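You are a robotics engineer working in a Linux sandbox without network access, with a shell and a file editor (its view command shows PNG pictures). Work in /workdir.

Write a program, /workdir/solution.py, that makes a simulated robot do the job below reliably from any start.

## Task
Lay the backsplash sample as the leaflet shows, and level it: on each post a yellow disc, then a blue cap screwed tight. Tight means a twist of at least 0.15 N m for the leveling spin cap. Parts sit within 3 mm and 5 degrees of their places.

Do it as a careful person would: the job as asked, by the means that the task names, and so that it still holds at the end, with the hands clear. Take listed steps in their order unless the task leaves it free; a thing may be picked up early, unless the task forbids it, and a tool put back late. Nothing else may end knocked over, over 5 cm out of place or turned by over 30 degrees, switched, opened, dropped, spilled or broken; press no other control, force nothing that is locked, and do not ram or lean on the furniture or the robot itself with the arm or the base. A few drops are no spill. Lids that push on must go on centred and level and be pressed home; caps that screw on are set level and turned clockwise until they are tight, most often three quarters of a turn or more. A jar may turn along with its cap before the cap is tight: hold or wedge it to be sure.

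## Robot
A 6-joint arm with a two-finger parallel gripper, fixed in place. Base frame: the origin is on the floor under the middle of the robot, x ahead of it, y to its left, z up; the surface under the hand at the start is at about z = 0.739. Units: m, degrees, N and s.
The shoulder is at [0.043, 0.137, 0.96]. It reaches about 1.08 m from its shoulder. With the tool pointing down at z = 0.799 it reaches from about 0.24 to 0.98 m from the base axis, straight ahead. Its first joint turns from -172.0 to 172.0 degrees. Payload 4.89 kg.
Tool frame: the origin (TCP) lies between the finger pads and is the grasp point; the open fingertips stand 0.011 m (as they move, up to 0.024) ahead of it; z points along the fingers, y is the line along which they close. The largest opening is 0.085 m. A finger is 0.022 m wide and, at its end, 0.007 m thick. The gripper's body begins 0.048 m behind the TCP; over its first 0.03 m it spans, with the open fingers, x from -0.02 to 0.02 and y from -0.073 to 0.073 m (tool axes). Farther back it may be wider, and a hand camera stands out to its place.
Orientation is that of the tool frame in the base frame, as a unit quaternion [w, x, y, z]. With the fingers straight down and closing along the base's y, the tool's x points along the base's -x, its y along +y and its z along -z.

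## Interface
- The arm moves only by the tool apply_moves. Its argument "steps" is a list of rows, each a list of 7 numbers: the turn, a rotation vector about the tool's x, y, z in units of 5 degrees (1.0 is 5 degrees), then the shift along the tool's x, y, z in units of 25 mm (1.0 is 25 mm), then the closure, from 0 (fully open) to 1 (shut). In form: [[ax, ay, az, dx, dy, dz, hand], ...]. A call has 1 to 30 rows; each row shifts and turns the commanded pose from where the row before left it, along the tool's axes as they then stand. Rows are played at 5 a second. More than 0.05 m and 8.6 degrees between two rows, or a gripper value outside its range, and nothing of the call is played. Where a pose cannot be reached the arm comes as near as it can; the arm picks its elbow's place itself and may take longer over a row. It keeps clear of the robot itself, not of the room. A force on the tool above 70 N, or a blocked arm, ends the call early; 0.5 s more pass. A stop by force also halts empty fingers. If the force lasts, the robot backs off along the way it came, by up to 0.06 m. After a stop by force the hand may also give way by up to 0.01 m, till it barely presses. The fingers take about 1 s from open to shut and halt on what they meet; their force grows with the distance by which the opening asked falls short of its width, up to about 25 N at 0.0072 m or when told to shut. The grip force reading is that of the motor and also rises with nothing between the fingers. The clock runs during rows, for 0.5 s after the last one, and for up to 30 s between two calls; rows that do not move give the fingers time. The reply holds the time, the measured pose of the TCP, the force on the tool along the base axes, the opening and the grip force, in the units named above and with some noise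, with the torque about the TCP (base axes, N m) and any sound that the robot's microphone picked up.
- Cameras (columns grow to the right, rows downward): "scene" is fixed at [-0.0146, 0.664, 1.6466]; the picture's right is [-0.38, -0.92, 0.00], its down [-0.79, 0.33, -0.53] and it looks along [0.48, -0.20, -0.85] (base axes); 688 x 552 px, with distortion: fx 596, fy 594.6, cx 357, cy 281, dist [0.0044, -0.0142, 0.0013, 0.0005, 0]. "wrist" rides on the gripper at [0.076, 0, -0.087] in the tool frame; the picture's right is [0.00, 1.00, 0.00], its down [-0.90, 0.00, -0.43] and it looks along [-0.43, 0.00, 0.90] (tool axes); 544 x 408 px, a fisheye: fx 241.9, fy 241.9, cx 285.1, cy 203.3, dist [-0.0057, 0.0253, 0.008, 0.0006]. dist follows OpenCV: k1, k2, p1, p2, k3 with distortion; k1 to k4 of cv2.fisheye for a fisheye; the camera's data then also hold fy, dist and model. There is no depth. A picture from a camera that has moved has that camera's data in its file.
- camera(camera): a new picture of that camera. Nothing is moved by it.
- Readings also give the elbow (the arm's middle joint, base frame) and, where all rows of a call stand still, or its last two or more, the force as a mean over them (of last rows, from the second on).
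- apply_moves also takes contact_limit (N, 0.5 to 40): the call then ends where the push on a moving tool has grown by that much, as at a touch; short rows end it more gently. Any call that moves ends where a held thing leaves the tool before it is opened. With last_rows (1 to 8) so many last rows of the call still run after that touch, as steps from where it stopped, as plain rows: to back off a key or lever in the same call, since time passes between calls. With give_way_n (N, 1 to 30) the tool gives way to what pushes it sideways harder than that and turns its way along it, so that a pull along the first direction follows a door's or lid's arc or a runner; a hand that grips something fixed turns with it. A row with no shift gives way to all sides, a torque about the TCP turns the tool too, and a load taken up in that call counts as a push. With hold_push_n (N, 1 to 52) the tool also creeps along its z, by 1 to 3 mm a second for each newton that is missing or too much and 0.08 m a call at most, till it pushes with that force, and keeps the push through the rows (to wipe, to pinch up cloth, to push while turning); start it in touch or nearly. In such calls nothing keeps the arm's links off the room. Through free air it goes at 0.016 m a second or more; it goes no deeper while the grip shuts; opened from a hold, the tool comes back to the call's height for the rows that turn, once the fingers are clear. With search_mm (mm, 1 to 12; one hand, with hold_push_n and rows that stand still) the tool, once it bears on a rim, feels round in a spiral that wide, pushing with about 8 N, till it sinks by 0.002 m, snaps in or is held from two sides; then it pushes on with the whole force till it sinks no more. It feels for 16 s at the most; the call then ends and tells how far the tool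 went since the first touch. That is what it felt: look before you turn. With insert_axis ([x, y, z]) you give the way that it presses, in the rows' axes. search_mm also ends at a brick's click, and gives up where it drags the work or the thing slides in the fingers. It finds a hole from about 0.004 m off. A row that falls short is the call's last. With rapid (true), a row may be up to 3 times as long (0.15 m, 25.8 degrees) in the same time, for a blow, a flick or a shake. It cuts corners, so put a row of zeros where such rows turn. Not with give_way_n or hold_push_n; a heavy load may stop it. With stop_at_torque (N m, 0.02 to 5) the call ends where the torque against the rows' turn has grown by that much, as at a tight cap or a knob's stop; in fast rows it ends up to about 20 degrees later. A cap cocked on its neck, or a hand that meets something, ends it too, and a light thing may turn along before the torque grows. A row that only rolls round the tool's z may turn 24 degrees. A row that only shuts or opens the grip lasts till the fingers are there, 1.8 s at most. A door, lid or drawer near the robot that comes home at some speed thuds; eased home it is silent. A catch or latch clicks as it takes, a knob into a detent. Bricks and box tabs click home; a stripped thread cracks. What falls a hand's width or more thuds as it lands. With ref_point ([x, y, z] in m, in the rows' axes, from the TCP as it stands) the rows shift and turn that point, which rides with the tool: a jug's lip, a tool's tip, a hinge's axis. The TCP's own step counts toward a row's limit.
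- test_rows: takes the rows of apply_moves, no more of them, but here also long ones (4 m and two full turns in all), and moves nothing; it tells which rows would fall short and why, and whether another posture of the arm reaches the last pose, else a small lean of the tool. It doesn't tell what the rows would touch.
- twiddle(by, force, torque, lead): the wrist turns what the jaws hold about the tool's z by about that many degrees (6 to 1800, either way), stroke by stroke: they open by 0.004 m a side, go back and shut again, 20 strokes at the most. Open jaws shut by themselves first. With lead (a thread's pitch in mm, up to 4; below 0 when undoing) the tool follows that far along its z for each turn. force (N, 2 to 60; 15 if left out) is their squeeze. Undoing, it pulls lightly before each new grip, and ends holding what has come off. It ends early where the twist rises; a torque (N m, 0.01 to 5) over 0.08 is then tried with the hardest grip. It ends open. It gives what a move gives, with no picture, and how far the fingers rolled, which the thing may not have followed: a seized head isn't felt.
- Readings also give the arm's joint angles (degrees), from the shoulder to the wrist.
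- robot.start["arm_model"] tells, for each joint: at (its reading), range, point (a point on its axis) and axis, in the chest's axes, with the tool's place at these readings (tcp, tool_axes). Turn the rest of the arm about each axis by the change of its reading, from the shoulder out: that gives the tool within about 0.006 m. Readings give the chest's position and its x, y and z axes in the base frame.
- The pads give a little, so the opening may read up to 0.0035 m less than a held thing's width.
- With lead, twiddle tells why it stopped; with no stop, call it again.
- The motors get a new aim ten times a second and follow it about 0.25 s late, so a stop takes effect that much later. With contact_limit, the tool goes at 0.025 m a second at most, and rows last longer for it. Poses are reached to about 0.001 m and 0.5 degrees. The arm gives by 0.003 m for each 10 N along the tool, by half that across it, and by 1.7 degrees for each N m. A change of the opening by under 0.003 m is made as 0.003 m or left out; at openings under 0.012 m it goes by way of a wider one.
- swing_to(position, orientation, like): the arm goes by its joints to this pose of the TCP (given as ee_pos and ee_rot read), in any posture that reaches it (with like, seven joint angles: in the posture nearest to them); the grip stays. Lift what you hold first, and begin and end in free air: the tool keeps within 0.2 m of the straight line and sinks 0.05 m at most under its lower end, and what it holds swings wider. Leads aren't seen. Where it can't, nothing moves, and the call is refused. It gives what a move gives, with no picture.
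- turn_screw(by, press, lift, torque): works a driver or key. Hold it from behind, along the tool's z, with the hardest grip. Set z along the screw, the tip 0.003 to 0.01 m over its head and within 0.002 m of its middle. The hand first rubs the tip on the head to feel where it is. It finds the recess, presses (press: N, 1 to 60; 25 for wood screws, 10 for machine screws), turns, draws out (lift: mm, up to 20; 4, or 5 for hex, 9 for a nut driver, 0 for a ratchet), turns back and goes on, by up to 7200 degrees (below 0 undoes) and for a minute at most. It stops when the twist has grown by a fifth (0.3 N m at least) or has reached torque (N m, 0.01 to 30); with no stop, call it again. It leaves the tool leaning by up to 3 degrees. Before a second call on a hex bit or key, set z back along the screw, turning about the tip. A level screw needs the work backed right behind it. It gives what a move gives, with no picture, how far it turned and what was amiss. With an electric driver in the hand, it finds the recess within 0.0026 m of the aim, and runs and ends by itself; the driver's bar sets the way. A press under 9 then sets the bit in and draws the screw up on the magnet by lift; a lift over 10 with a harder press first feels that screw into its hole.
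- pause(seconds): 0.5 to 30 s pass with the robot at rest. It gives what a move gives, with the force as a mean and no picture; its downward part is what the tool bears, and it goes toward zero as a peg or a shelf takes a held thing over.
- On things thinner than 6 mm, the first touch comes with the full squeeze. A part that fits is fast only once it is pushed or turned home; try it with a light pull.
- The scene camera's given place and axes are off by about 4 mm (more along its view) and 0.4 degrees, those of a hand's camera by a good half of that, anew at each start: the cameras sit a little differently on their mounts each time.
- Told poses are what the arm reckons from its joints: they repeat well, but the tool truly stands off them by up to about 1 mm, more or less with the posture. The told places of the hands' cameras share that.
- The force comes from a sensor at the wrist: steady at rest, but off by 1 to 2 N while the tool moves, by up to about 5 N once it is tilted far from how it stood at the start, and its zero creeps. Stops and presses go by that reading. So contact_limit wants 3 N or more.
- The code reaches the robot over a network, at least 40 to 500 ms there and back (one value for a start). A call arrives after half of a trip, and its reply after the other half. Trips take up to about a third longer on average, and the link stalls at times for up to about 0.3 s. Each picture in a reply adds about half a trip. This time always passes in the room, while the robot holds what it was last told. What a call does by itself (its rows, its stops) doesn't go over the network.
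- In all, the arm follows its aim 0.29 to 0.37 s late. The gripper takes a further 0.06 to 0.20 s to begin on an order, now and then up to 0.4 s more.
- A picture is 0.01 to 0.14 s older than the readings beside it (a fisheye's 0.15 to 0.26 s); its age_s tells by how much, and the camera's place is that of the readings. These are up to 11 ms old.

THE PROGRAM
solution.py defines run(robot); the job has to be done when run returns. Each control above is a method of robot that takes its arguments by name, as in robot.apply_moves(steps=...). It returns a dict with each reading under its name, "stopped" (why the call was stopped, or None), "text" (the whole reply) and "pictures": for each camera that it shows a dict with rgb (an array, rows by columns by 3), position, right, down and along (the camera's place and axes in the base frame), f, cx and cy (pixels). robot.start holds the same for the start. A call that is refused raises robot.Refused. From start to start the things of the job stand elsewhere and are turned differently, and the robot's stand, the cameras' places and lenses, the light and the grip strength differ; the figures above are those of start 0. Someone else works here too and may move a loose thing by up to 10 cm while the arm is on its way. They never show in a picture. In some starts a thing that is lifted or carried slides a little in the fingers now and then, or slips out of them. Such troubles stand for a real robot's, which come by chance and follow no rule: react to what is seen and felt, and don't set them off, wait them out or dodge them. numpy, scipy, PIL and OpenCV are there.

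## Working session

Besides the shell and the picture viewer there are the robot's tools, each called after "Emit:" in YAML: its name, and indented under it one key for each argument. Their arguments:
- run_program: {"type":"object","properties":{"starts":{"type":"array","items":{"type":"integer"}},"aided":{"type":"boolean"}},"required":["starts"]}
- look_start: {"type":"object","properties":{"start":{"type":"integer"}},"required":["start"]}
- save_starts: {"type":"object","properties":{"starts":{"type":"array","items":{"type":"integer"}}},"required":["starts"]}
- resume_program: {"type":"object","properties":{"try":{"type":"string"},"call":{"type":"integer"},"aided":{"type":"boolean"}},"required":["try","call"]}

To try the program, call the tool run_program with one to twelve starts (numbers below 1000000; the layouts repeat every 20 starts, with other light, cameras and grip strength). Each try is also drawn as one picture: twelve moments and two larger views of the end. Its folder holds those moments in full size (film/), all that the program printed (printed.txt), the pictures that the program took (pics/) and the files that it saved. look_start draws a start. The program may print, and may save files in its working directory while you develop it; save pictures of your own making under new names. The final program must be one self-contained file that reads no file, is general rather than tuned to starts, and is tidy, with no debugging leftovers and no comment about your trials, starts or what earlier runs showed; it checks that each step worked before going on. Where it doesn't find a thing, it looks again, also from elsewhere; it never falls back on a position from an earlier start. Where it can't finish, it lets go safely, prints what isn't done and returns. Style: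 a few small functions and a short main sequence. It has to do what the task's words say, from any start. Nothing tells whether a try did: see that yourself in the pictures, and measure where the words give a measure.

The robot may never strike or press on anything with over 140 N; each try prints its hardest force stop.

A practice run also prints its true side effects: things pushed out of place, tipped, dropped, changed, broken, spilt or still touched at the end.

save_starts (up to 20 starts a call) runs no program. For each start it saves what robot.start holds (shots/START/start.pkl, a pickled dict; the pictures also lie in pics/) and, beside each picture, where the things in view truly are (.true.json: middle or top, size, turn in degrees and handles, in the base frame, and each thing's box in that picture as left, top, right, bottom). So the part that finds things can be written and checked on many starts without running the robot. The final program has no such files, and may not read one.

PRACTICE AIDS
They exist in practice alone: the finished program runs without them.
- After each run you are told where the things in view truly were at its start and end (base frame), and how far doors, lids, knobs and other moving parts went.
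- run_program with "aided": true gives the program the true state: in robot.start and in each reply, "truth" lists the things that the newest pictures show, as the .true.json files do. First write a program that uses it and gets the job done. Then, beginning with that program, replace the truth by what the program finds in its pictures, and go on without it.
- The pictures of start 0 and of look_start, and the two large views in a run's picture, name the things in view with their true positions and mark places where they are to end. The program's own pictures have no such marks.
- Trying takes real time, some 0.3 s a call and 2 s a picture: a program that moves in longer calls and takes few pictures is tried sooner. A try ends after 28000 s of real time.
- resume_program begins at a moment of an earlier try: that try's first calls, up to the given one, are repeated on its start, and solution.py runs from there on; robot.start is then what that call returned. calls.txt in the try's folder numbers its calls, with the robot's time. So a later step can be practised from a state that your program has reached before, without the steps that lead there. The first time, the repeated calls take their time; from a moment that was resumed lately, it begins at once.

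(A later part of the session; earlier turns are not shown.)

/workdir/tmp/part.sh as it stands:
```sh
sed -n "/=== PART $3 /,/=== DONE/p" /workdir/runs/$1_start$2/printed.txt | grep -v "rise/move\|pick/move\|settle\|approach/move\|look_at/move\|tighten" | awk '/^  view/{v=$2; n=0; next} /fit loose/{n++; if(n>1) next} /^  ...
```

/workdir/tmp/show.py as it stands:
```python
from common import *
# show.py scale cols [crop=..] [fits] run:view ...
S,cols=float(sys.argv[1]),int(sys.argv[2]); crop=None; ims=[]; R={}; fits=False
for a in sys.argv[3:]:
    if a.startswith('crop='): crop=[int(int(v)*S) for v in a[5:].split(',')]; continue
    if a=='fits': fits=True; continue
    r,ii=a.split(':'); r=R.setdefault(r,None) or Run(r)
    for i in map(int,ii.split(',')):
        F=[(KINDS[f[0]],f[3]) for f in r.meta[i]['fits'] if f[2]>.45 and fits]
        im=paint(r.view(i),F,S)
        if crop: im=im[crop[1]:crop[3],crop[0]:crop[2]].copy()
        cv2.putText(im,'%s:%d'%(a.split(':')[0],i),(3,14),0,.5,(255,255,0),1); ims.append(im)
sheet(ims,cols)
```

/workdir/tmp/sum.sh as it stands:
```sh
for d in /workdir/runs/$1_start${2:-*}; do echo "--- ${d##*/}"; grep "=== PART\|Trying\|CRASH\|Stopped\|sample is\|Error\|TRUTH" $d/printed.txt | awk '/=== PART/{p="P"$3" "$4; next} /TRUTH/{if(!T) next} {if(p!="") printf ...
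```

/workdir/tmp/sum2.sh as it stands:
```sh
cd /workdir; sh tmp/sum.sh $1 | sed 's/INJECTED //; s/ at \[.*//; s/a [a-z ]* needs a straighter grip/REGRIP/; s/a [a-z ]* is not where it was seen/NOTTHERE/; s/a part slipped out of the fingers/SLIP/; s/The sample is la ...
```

Emit:
run_program:
  starts: [31,32,35,36,39,41]
  aided: true

```text
start 31: the program ran to its end; ended at 1193 s after 673 calls; force stops 0; side effects: none; picture: runs/022_start31/film.png
truly, at the start (base frame, m): slim white tile middle [0.226, 0.607, 0.765], turned -40.0 degrees; slim white tile middle [0.656, 0.248, 0.765], turned -40.0 degrees; green half tile middle [0.735, 0.39, 0.765], turned -40.0 degrees; slim green tile middle [0.277, 0.669, 0.765], turned -40.0 degrees; green half tile middle [0.787, 0.451, 0.765], turned -40.0 degrees; slim white tile middle [0.329, 0.73, 0.765], turned -40.0 degrees; slim white tile middle [0.707, 0.309, 0.765], turned -40.0 degrees; brown liner tile middle [0.37, 0.78, 0.767], turned -40.0 degrees; brown liner tile middle [0.402, 0.818, 0.767], turned -40.0 degrees; glaze shield disc middle [0.14, 0.699, 0.762], turned -40.0 degrees; glaze shield disc middle [0.188, 0.756, 0.762], turned -40.0 degrees; glaze shield disc middle [0.236, 0.814, 0.762], turned -40.0 degrees; glaze shield disc middle [0.284, 0.871, 0.762], turned -40.0 degrees; leveling spin cap middle [0.726, 0.109, 0.751], turned 40.0 degrees; leveling spin cap middle [0.832, 0.211, 0.759], turned 159.0 degrees; leveling spin cap middle [0.873, 0.371, 0.763], turned 132.0 degrees
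truly, at the end (base frame, m): slim white tile middle [0.393, 0.49, 0.769], turned -40.0 degrees; slim white tile middle [0.51, 0.391, 0.769], turned -40.0 degrees; green half tile middle [0.397, 0.555, 0.769], turned -40.0 degrees; slim green tile middle [0.486, 0.482, 0.769], turned -40.0 degrees; green half tile middle [0.574, 0.408, 0.769], turned -40.0 degrees; slim white tile middle [0.46, 0.571, 0.769], turned -40.0 degrees; slim white tile middle [0.578, 0.473, 0.769], turned -40.0 degrees; brown liner tile middle [0.485, 0.6, 0.771], turned -40.0 degrees; brown liner tile middle [0.603, 0.502, 0.771], turned -40.0 degrees; glaze shield disc middle [0.38, 0.534, 0.776], turned -34.0 degrees; glaze shield disc middle [0.473, 0.526, 0.776], turned 33.0 degrees; glaze shield disc middle [0.498, 0.436, 0.776], turned -33.0 degrees; glaze shield disc middle [0.591, 0.428, 0.776], turned -22.0 degrees; leveling spin cap middle [0.498, 0.437, 0.801], turned 125.0 degrees; leveling spin cap middle [0.591, 0.428, 0.801], turned 116.0 degrees; leveling spin cap middle [0.38, 0.535, 0.789], turned -171.0 degrees
                                                                                                                                                                                                                                                                                                                                                                                                                                                                                                                                                                                                                                                                                                                                                                                                                                                                                                                                                                                                                                                                                                                                                                                                                                                                                                                     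                                                                                                                                                                                                                                                                                                                                                                                                                                                                                                                                                                                                                                                                                                                                                                                                                                                                                                                                                                                                                                                                                                                                                                                                                                                            real 1680 s cpu 67

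start 32: the program ran to its end; ended at 917 s after 498 calls; force stops 0; side effects: none; picture: runs/022_start32/film.png
truly, at the start (base frame, m): slim white tile middle [0.251, 0.525, 0.759], turned -43.0 degrees; slim white tile middle [0.663, 0.146, 0.759], turned -43.0 degrees; green half tile middle [0.749, 0.284, 0.759], turned -43.0 degrees; slim green tile middle [0.305, 0.584, 0.759], turned -43.0 degrees; green half tile middle [0.804, 0.343, 0.759], turned -43.0 degrees; slim white tile middle [0.359, 0.643, 0.759], turned -43.0 degrees; slim white tile middle [0.717, 0.205, 0.759], turned -43.0 degrees; brown liner tile middle [0.404, 0.691, 0.762], turned -43.0 degrees; brown liner tile middle [0.437, 0.727, 0.762], turned -43.0 degrees; glaze shield disc middle [0.169, 0.621, 0.756], turned -43.0 degrees; glaze shield disc middle [0.22, 0.676, 0.756], turned -43.0 degrees; glaze shield disc middle [0.271, 0.731, 0.756], turned -43.0 degrees; glaze shield disc middle [0.322, 0.786, 0.756], turned -43.0 degrees; leveling spin cap middle [0.707, 0.027, 0.745], turned -49.0 degrees; leveling spin cap middle [0.836, 0.119, 0.757], turned 85.0 degrees; leveling spin cap middle [0.817, 0.235, 0.757], turned -120.0 degrees
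truly, at the end (base frame, m): slim white tile middle [0.413, 0.4, 0.763], turned -43.0 degrees; slim white tile middle [0.525, 0.297, 0.763], turned -43.0 degrees; green half tile middle [0.42, 0.464, 0.763], turned -43.0 degrees; slim green tile middle [0.504, 0.387, 0.763], turned -42.0 degrees; green half tile middle [0.589, 0.309, 0.763], turned -43.0 degrees; slim white tile middle [0.484, 0.478, 0.763], turned -43.0 degrees; slim white tile middle [0.597, 0.375, 0.763], turned -43.0 degrees; brown liner tile middle [0.51, 0.506, 0.766], turned -43.0 degrees; brown liner tile middle [0.623, 0.402, 0.766], turned -42.0 degrees; glaze shield disc middle [0.402, 0.445, 0.77], turned -41.0 degrees; glaze shield disc middle [0.494, 0.432, 0.77], turned -28.0 degrees; glaze shield disc middle [0.515, 0.342, 0.77], turned -28.0 degrees; glaze shield disc middle [0.608, 0.329, 0.77], turned -28.0 degrees; leveling spin cap middle [0.495, 0.432, 0.795], turned -124.0 degrees; leveling spin cap middle [0.515, 0.342, 0.795], turned -136.0 degrees; leveling spin cap middle [0.402, 0.446, 0.783], turned -62.0 degrees
                                                                                                                                                                                                                                                                                                                                                                                                                                                                                                                                                                                                                                                                                                                                                                                                                                                                                                                                                                                                                                                                                                                                                                                                                                                                                                                    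                                                                                                                                                                                                                                                                                                                                                                                                                                                                                                                                                                                                                                                                                                                                                                                                                                                                                                                                                                                                                                                                                                                                                                                                                                                             real 1301 s cpu 37

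start 35: the program ran to its end; ended at 997 s after 537 calls; force stops 0; side effects: none; picture: runs/022_start35/film.png
truly, at the start (base frame, m): slim white tile middle [0.269, 0.58, 0.764], turned -50.0 degrees; slim white tile middle [0.626, 0.148, 0.764], turned -50.0 degrees; green half tile middle [0.73, 0.273, 0.764], turned -50.0 degrees; slim green tile middle [0.331, 0.631, 0.764], turned -50.0 degrees; green half tile middle [0.792, 0.324, 0.764], turned -50.0 degrees; slim white tile middle [0.393, 0.682, 0.764], turned -50.0 degrees; slim white tile middle [0.687, 0.199, 0.764], turned -50.0 degrees; brown liner tile middle [0.443, 0.723, 0.767], turned -50.0 degrees; brown liner tile middle [0.481, 0.755, 0.767], turned -50.0 degrees; glaze shield disc middle [0.201, 0.686, 0.761], turned -50.0 degrees; glaze shield disc middle [0.259, 0.733, 0.761], turned -50.0 degrees; glaze shield disc middle [0.317, 0.781, 0.761], turned -50.0 degrees; glaze shield disc middle [0.375, 0.829, 0.761], turned -50.0 degrees; leveling spin cap middle [0.608, 0.026, 0.75], turned 140.0 degrees; leveling spin cap middle [0.799, 0.223, 0.762], turned -120.0 degrees; leveling spin cap middle [0.89, 0.232, 0.762], turned 161.0 degrees
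truly, at the end (base frame, m): slim white tile middle [0.411, 0.433, 0.768], turned -50.0 degrees; slim white tile middle [0.51, 0.316, 0.768], turned -50.0 degrees; green half tile middle [0.428, 0.496, 0.768], turned -51.0 degrees; slim green tile middle [0.502, 0.408, 0.768], turned -50.0 degrees; green half tile middle [0.575, 0.32, 0.768], turned -50.0 degrees; slim white tile middle [0.493, 0.501, 0.768], turned -50.0 degrees; slim white tile middle [0.591, 0.384, 0.768], turned -51.0 degrees; brown liner tile middle [0.522, 0.526, 0.771], turned -50.0 degrees; brown liner tile middle [0.62, 0.408, 0.771], turned -50.0 degrees; glaze shield disc middle [0.407, 0.479, 0.775], turned -58.0 degrees; glaze shield disc middle [0.498, 0.455, 0.775], turned -99.0 degrees; glaze shield disc middle [0.506, 0.363, 0.775], turned -39.0 degrees; glaze shield disc middle [0.595, 0.337, 0.775], turned -39.0 degrees; leveling spin cap middle [0.595, 0.337, 0.8], turned -129.0 degrees; leveling spin cap middle [0.407, 0.48, 0.788], turned -57.0 degrees; leveling spin cap middle [0.497, 0.455, 0.8], turned -102.0 degrees
                                                                                                                                                                                                                                                                                                                                                                                                                                                                                                                                                                                                                                                                                                                                                                                                                                                                                                                                                                                                                                                                                                                                                                                                                                                                                                                    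                                                                                                                                                                                                                                                                                                                                                                                                                                                                                                                                                                                                                                                                                                                                                                                                                                                                                                                                                                                                                                                                                                                                                                                                                                                             real 1418 s cpu 52

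start 36: the program ran to its end; ended at 983 s after 575 calls; force stops 0; side effects: none; picture: runs/022_start36/film.png
truly, at the start (base frame, m): slim white tile middle [0.128, 0.568, 0.767], turned -40.0 degrees; slim white tile middle [0.556, 0.207, 0.767], turned -40.0 degrees; green half tile middle [0.636, 0.349, 0.767], turned -40.0 degrees; slim green tile middle [0.179, 0.629, 0.767], turned -40.0 degrees; green half tile middle [0.688, 0.41, 0.767], turned -40.0 degrees; slim white tile middle [0.231, 0.69, 0.767], turned -40.0 degrees; slim white tile middle [0.607, 0.268, 0.767], turned -40.0 degrees; brown liner tile middle [0.273, 0.74, 0.769], turned -40.0 degrees; brown liner tile middle [0.305, 0.778, 0.769], turned -40.0 degrees; glaze shield disc middle [0.042, 0.66, 0.764], turned -40.0 degrees; glaze shield disc middle [0.09, 0.717, 0.764], turned -40.0 degrees; glaze shield disc middle [0.138, 0.775, 0.764], turned -40.0 degrees; glaze shield disc middle [0.187, 0.832, 0.764], turned -40.0 degrees; leveling spin cap middle [0.624, 0.083, 0.759], turned 161.0 degrees; leveling spin cap middle [0.812, 0.389, 0.761], turned -18.0 degrees; leveling spin cap middle [0.708, 0.288, 0.765], turned -131.0 degrees
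truly, at the end (base frame, m): slim white tile middle [0.293, 0.45, 0.771], turned -40.0 degrees; slim white tile middle [0.411, 0.351, 0.771], turned -40.0 degrees; green half tile middle [0.299, 0.515, 0.771], turned -40.0 degrees; slim green tile middle [0.387, 0.441, 0.771], turned -40.0 degrees; green half tile middle [0.475, 0.367, 0.771], turned -40.0 degrees; slim white tile middle [0.362, 0.531, 0.771], turned -40.0 degrees; slim white tile middle [0.479, 0.432, 0.771], turned -40.0 degrees; brown liner tile middle [0.387, 0.56, 0.773], turned -40.0 degrees; brown liner tile middle [0.504, 0.461, 0.773], turned 140.0 degrees; glaze shield disc middle [0.282, 0.495, 0.778], turned -35.0 degrees; glaze shield disc middle [0.375, 0.486, 0.778], turned -35.0 degrees; glaze shield disc middle [0.398, 0.396, 0.778], turned -33.0 degrees; glaze shield disc middle [0.491, 0.386, 0.778], turned -34.0 degrees; leveling spin cap middle [0.398, 0.396, 0.803], turned -14.0 degrees; leveling spin cap middle [0.375, 0.486, 0.803], turned -156.0 degrees; leveling spin cap middle [0.282, 0.495, 0.791], turned -43.0 degrees
                                                                                                                                                                                                                                                                                                                                                                                                                                                                                                                                                                                                                                                                                                                                                                                                                                                                                                                                                                                                                                                                                                                                                                                                                                                                                                               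                                                                                                                                                                                                                                                                                                                                                                                                                                                                                                                                                                                                                                                                                                                                                                                                                                                                                                                                                                                                                                                                                                                                                                                                                                                                  real 1345 s cpu 77

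start 39: the program ran to its end; ended at 951 s after 568 calls; force stops 0; side effects: none; picture: runs/022_start39/film.png
truly, at the start (base frame, m): slim white tile middle [0.131, 0.566, 0.765], turned -39.0 degrees; slim white tile middle [0.569, 0.217, 0.765], turned -39.0 degrees; green half tile middle [0.645, 0.361, 0.765], turned -39.0 degrees; slim green tile middle [0.181, 0.628, 0.765], turned -39.0 degrees; green half tile middle [0.695, 0.424, 0.765], turned -39.0 degrees; slim white tile middle [0.23, 0.691, 0.765], turned -39.0 degrees; slim white tile middle [0.619, 0.28, 0.765], turned -39.0 degrees; brown liner tile middle [0.271, 0.742, 0.767], turned -39.0 degrees; brown liner tile middle [0.302, 0.781, 0.767], turned -39.0 degrees; glaze shield disc middle [0.042, 0.655, 0.762], turned -39.0 degrees; glaze shield disc middle [0.089, 0.714, 0.762], turned -39.0 degrees; glaze shield disc middle [0.136, 0.773, 0.762], turned -39.0 degrees; glaze shield disc middle [0.182, 0.831, 0.762], turned -39.0 degrees; leveling spin cap middle [0.608, 0.104, 0.751], turned -136.0 degrees; leveling spin cap middle [0.744, 0.177, 0.758], turned -23.0 degrees; leveling spin cap middle [0.849, 0.311, 0.758], turned 64.0 degrees
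truly, at the end (base frame, m): slim white tile middle [0.486, 0.44, 0.769], turned -39.0 degrees; slim white tile middle [0.42, 0.357, 0.769], turned -38.0 degrees; green half tile middle [0.303, 0.517, 0.769], turned -39.0 degrees; slim green tile middle [0.393, 0.446, 0.769], turned -39.0 degrees; green half tile middle [0.483, 0.374, 0.769], turned -38.0 degrees; slim white tile middle [0.366, 0.535, 0.769], turned -39.0 degrees; slim white tile middle [0.3, 0.452, 0.769], turned -38.0 degrees; brown liner tile middle [0.39, 0.565, 0.771], turned -38.0 degrees; brown liner tile middle [0.51, 0.47, 0.771], turned -38.0 degrees; glaze shield disc middle [0.287, 0.497, 0.776], turned -31.0 degrees; glaze shield disc middle [0.38, 0.49, 0.776], turned -30.0 degrees; glaze shield disc middle [0.407, 0.401, 0.776], turned -30.0 degrees; glaze shield disc middle [0.5, 0.395, 0.776], turned -31.0 degrees; leveling spin cap middle [0.287, 0.497, 0.789], turned -60.0 degrees; leveling spin cap middle [0.407, 0.402, 0.801], turned 70.0 degrees; leveling spin cap middle [0.5, 0.395, 0.801], turned -49.0 degrees
                                                                                                                                                                                                                                                                                                                                                                                                                                                                                                                                                                                                                                                                                                                                                                                                                                                                                                                                                                                                                                                                                                                                                                                                                                                                                                                            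                                                                                                                                                                                                                                                                                                                                                                                                                                                                                                                                                                                                                                                                                                                                                                                                                                                                                                                                                                                                                                                                                                                                                                                                                                                     real 1377 s cpu 55

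start 41: the program ran to its end; ended at 1215 s after 630 calls; force stops 0; side effects: none; picture: runs/022_start41/film.png
truly, at the start (base frame, m): slim white tile middle [0.34, 0.469, 0.77], turned -50.0 degrees; slim white tile middle [0.698, 0.039, 0.77], turned -50.0 degrees; green half tile middle [0.801, 0.164, 0.77], turned -50.0 degrees; slim green tile middle [0.401, 0.521, 0.77], turned -50.0 degrees; green half tile middle [0.863, 0.215, 0.77], turned -50.0 degrees; slim white tile middle [0.463, 0.572, 0.77], turned -50.0 degrees; slim white tile middle [0.759, 0.09, 0.77], turned -50.0 degrees; brown liner tile middle [0.512, 0.613, 0.772], turned -50.0 degrees; brown liner tile middle [0.551, 0.645, 0.772], turned -50.0 degrees; glaze shield disc middle [0.271, 0.575, 0.767], turned -50.0 degrees; glaze shield disc middle [0.329, 0.623, 0.767], turned -50.0 degrees; glaze shield disc middle [0.386, 0.671, 0.767], turned -50.0 degrees; glaze shield disc middle [0.444, 0.719, 0.767], turned -50.0 degrees; leveling spin cap middle [0.791, -0.034, 0.768], turned -21.0 degrees; leveling spin cap middle [0.949, 0.212, 0.764], turned -132.0 degrees; leveling spin cap middle [0.909, 0.021, 0.768], turned 162.0 degrees
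truly, at the end (base frame, m): slim white tile middle [0.483, 0.324, 0.774], turned -50.0 degrees; slim white tile middle [0.581, 0.207, 0.774], turned -50.0 degrees; green half tile middle [0.498, 0.388, 0.774], turned -50.0 degrees; slim green tile middle [0.572, 0.299, 0.774], turned -50.0 degrees; green half tile middle [0.646, 0.211, 0.774], turned -51.0 degrees; slim white tile middle [0.564, 0.393, 0.774], turned -50.0 degrees; slim white tile middle [0.662, 0.275, 0.774], turned -50.0 degrees; brown liner tile middle [0.594, 0.416, 0.776], turned -50.0 degrees; brown liner tile middle [0.691, 0.299, 0.776], turned -50.0 degrees; glaze shield disc middle [0.478, 0.371, 0.781], turned -39.0 degrees; glaze shield disc middle [0.569, 0.346, 0.781], turned -39.0 degrees; glaze shield disc middle [0.575, 0.253, 0.781], turned -27.0 degrees; glaze shield disc middle [0.666, 0.228, 0.781], turned -39.0 degrees; leveling spin cap middle [0.478, 0.371, 0.793], turned 51.0 degrees; leveling spin cap middle [0.568, 0.346, 0.806], turned -111.0 degrees; leveling spin cap middle [0.576, 0.253, 0.806], turned -128.0 degrees
                                                                                                                                                                                                                                                                                                                                                                                                                                                                                                                                                                                                                                                                                                                                                                                                                                                                                                                                                                                                                                                                                                                                                                                                                                                                                                             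                                                                                                                                                                                                                                                                                                                                                                                                                                                                                                                                                                                                                                                                                                                                                                                                                                                                                                                                                                                                                                                                                                                                                                                                                                                                   real 1631 s cpu 106
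```

```bash
cd /workdir && mkdir -p bak/dev_022 && cp dev/s[1-4]*.py bak/dev_022/ && sh tmp/sum2.sh 022; for d in runs/022_*; do grep -A12 TUMBLE $d/printed.txt | grep TRUTH | cut -c10-150; done
```

```text
--- 022_start31
P4 half: SLIP
P7 liner: TUMBLE; 2 a liner does not lie flat in its pocket
P8 liner: TUMBLE; the liner is not in the fingers as it should be; SLIP; 2 the liner is not in the fingers as it should be; REGRIP
P10 disc: DROP; something is in the fingers' way at a disc
P14 cap: TUMBLE
P16 cap: TUMBLE; REGRIP; OK
--- 022_start32
P7 liner: TUMBLE
P8 liner: TUMBLE
P14 cap: the fingers missed a cap; TUMBLE
P16 cap: TUMBLE; OK
--- 022_start35
P6 white: SLIP
P7 liner: TUMBLE
P8 liner: TUMBLE; REGRIP
P14 cap: TUMBLE
P15 cap: REGRIP
P16 cap: TUMBLE; OK
--- 022_start36
P7 liner: TUMBLE; REGRIP
P8 liner: TUMBLE; 3 NOTTHERE; REGRIP
P14 cap: TUMBLE; NOTTHERE; REGRIP
P16 cap: TUMBLE; OK
--- 022_start39
P5 white: NOTTHERE; NOTTHERE
P7 liner: TUMBLE
P8 liner: TUMBLE; REGRIP
P14 cap: TUMBLE
P16 cap: TUMBLE; REGRIP; NOTTHERE; REGRIP; OK
--- 022_start41
P7 liner: TUMBLE; REGRIP
P8 liner: TUMBLE; 2 the liner is not in the fingers as it should be; REGRIP
P12 disc: NOTTHERE; 7 NOTTHERE
P13 cap: SLIP
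P14 cap: TUMBLE
P16 cap: a place is out of reach; OK
0 0 0 0 0 0 0 0 0 0 0 0 0 0 0 0 
0 0 0 0 0 0 0 0 0 0 0 0 0 0 0 0 
0 0 0 0 0 0 0 0 0 0 0 0 0 0 0 0 
0 0 0 0 0 0 0 0 0 0 0 0 0 0 0 0 
0 0 0 0 0 0 0 0 0 0 0 0 0 0 0 0 
0 0 0 0 0 0 0 0 0 0 0 0 0 0 0 0 
 [-113, 77, 14]/4/28 [-280, 193, 4]/0/0 FOUND [-113, 78, 22]/0
 [1, 165, -4]/-6/180 FOUND [1, 165, -11]/179
 [423, -143, -12]/79/0 [440, 4, -5]/17/33 FOUND [56, 32, 31]/0
 [98, 15, 28]/88/90 FOUND [108, 15, 22]/97
 [-171, 89, 9]/-1/7 [-280, 192, 3]/0/0 FOUND [-169, 90, 15]/0
 [-20, 164, -5]/0/0 FOUND [-20, 164, 5]/0
 [49, -63, 23]/-54/10 [425, 15, -2]/-52/0 FOUND [50, -65, 36]/9
  FOUND [192, 28, 3]/0
 [-160, 101, 7]/23/0 [-281, 193, 3]/0/0 FOUND [-160, 101, 15]/0
 [18, 124, -3]/0/90 FOUND [18, 130, 1]/91
 [363, -173, -14]/10/0 [-14, 24, 23]/58/11 FOUND [-12, 24, 37]/9 [296, 236, -6]/26
 [143, -12, 20]/46/0 FOUND [144, -11, 30]/0
 [-73, 85, 14]/0/90 [-280, 193, 3]/0/0 FOUND [-73, 82, 28]/0
 [412, -132, -7]/21/23 [79, 67, 28]/-4/89 FOUND [82, 79, 16]/92
  FOUND [83, 14, 34]/6
 [-148, 79, 11]/0/3 [-281, 192, 3]/0/0 FOUND [-148, 79, 21]/0
 [-94, 140, -2]/-12/90 FOUND [-89, 147, -8]/88
 [442, -4, -6]/15/28 [440, 165, -6]/-77/30 FOUND [-40, -22, 40]/4
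 [257, 66, -1]/49/180 FOUND [255, 64, 28]/10
 [-101, 161, -2]/3/90 [-280, 193, 4]/0/0 FOUND [-101, 159, 9]/0
 [-90, 140, -4]/0/180 FOUND [-89, 140, -11]/179
 [-47, -34, 22]/64/0 [429, 69, 0]/32/0 FOUND [-47, -34, 32]/0
```

```bash
cd /workdir && sh tmp/part.sh 022 39 5 | grep -v "second_look/move\|GRASP" | cut -c1-150 | head -12; sh tmp/part.sh 022 41 12 | grep -v "second_look/move" | cut -c1-150 | head -32;  sh tmp/part.sh 022 32 14 | cut -c1-150 | head -14
```

```text
=== PART 5 white tile [-76.5 41.5 10. ] call 136
v31 loose q=0.99 white tile at [-277.1 76.9 4.6] tilt 0.0 ERR [ 3.8 -0.2 3.8] truetilt 0 dyaw 0.5
 TRUTH [-280, -82, 1]/0/0 [-281, 77, 1]/0/0 FOUND [-277, 77, 10]/0 [-277, -82, 9]/0
Trying again: a white tile is not where it was seen
v33 loose q=1.00 white tile at [-279.8 77.6 1.2] tilt 0.0 ERR [1.1 0.5 0.4] truetilt 0 dyaw 0.5
 TRUTH [-280, -82, 1]/0/0 [-281, 77, 1]/0/0 FOUND [-280, 78, 6]/0
Trying again: a white tile is not where it was seen
v35 loose q=1.00 white tile at [-279.9 77.7 1.1] tilt 0.0 ERR [1. 0.6 0.3] truetilt 0 dyaw 0.5
 TRUTH [-280, -82, 1]/0/0 [-281, 77, 1]/0/0 FOUND [-280, 78, 6]/0
v36 loose q=0.99 white tile at [-280.3 77.9 1.1] tilt 0.0 ERR [0.6 0.8 0.3] truetilt 0 dyaw 0.5
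 SECOND white tile at [-280.8 78. 2.3] tilt 0.0 ERR [0.1 0.9 1.5] truetilt 0 dyaw 0.5
 #155 257s pick/pick/feel [-301.5 78.2 20.1] F [0.3, -0.3, 0.0] op 0.0612 0.1 
=== PART 12 disc [114.8 15. 14. ] call 369
 GRASP rel 12 lean 15 [ 18.05 -28.01 0.79]
v86 loose q=0.93 disc at [-38.8 15.5 11.8] tilt 0.0 ERR [-0.4 0.2 -0.7] truetilt 0
Trying again: a disc is not where it was seen
v88 loose q=0.46 disc at [ -4.9 227.9 -20.7] tilt 39.1
v90 loose q=0.72 disc at [-98.9 214. -3.4] tilt 28.8
 TRUTH [-405, 158, -2]/0/0 FOUND [-99, 215, -2]/28
 GRASP rel 12 lean 17 [31.34 -9.6 0.78]
Trying again: a disc is not where it was seen
v92 loose q=0.93 disc at [-408.8 158. -4. ] tilt 0.0 ERR [-3.6 0.4 -2.5] truetilt 0
v93 loose q=0.94 disc at [-407.6 158.1 -3.4] tilt 0.0 ERR [-2.4 0.5 -1.9] truetilt 0
v94 loose q=0.82 disc at [-408.3 158. -3.2] tilt 0.0 ERR [-3.1 0.4 -1.7] truetilt 0
v95 loose q=0.65 disc at [-66.6 217. -5.3] tilt 28.8
 TRUTH [-405, 158, -2]/0/0 FOUND 
 GRASP rel 12 lean 21 [20.16 7.79 0.79]
Trying again: a disc is not where it was seen
v97 loose q=0.60 disc at [-149.2 222.5 -11.5] tilt 29.9
v99 loose q=0.47 disc at [-174.9 223.3 -9.5] tilt 37.9
v100 loose q=0.47 disc at [ -1.1 225.3 -11.5] tilt 38.7
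 TRUTH [-405, 158, -2]/0/0 FOUND 
 GRASP rel 12 lean 16 [ 23.52 -17.78 0.77]
Trying again: a disc is not where it was seen
v103 loose q=0.49 disc at [ -8.6 226. -14.3] tilt 38.7
v104 loose q=0.46 disc at [-152.7 223.6 -12.7] tilt 33.5
v105 loose q=0.70 disc at [-74.8 213.8 -3.1] tilt 29.1
 TRUTH [-405, 158, -2]/0/0 FOUND [137, 201, 13]/29
 GRASP rel 16 lean 14 [ 16.08 -39.5 0.79]
Trying again: a disc is not where it was seen
v107 loose q=0.46 disc at [-129.2 225.5 -15.6] tilt 38.3
v110 loose q=0.67 disc at [-108.8 216.9 -3.9] tilt 31.8
 TRUTH [-405, 158, -2]/0/0 FOUND 
 GRASP rel 20 lean 8 [ 13.08 -17.91 0.79]
=== PART 14 cap [-38.3 15. 36. ] call 393
 GRASP rel 0 lean 0 [-8.96 36.04 0.54]
v80 loose q=0.96 cap at [ 393. -140.2 -13.5] tilt 0.0 ERR [ 0.6 -0.4 0.4] truetilt 0
 GRASP rel 0 lean 0 [-8.97 36.03 0.54]
 #398 746s pick/pick/feel [ 392.9 -140. 9. ] F [-0.1, -0.1, 1.9] op 0.0443 0.3 TOUCH
 #400 750s pick/pick/grip [ 392.9 -140. 11.1] F [-0.4, -0.5, -0.3] op 0.0 16.7 
 #401 752s pick/pick/grip [ 392.9 -140. 11.1] F [-0.2, -0.6, -0.2] op 0.042 0.1 
Trying again: the fingers missed a cap
v81 loose q=0.96 cap at [ 333. -173.1 -14.3] tilt 0.0 ERR [ 0. -0.4 -0.4] truetilt 0
 TRUTH [333, -173, -14]/-10/0 [425, 15, -2]/-52/0 FOUND [333, -173, -3]/0
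 GRASP rel 0 lean 0 [-8.39 36.61 0.47]
v82 loose q=0.97 cap at [ 333.2 -173. -12.7] tilt 0.0 ERR [ 0.2 -0.3 1.2] truetilt 0
 #407 762s approach/second_look/move [ 298.2 -209.3 76.8] F [-0.6, -0.6, -0.1] op 0.0464 0.1 
 SECOND cap at [ 333.2 -173. -12.7] tilt 0.0 ERR [ 0.2 -0.3 1.2] truetilt 0
```

```bash
cd /workdir && sed -n '/^BOARD/,/=== PART 0/p' runs/022_start39/printed.txt | grep white | cut -c1-100; sed -n '/^BOARD/,/=== PART 0/p' runs/022_start41/printed.txt | grep "disc\|view" | cut -c1-100; python3 tmp/show.py 1.4 2 fits 22.41:7,90 22.39:7,8
```

```text
    fit loose q=0.45 white tile at [-151.7  237.    -5.6] tilt 20.9
    fit loose q=0.68 white tile at [-87.   91.  -19.3] tilt 33.4
    fit loose q=0.99 white tile at [280.5  -2.9   1.3] tilt 0.0 ERR [ 1.1 -0.6  0.5] truetilt 0 dyaw
    fit loose q=0.99 white tile at [280.5  -3.1   2.8] tilt 1.1 ERR [ 1.1 -0.8  2. ] truetilt 0 dyaw
=== PART 0 white tile [-76.5 -64.5  10. ] call 26
  view 8 __init__/look_at
    fit loose q=0.96 disc at [-406.1  160.4   -4.3] tilt 0.0 ERR [-0.9  2.8 -2.8] truetilt 0
    fit loose q=0.98 disc at [-405.3  -67.3   -2.4] tilt 0.0 ERR [-0.3  0.2 -0.9] truetilt 0
    fit loose q=0.97 disc at [-405.5    7.9   -3. ] tilt 0.0 ERR [-0.7  0.1 -1.5] truetilt 0
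    fit loose q=0.97 disc at [-405.7   83.8   -3.2] tilt 0.0 ERR [-0.4  1.5 -1.7] truetilt 0
    fit loose q=0.64 disc at [-99.3 215.2  -3.9] tilt 27.9
  view 9 __init__/look_at
    fit loose q=0.66 disc at [144.7 217.7  -6.1] tilt 28.0
    fit loose q=0.56 disc at [171.3 219.4  -8.2] tilt 25.4
    fit loose q=0.61 disc at [150.3 221.2  -9.9] tilt 26.3
    fit loose q=0.52 disc at [187.3 215.8  -3.9] tilt 25.6
```

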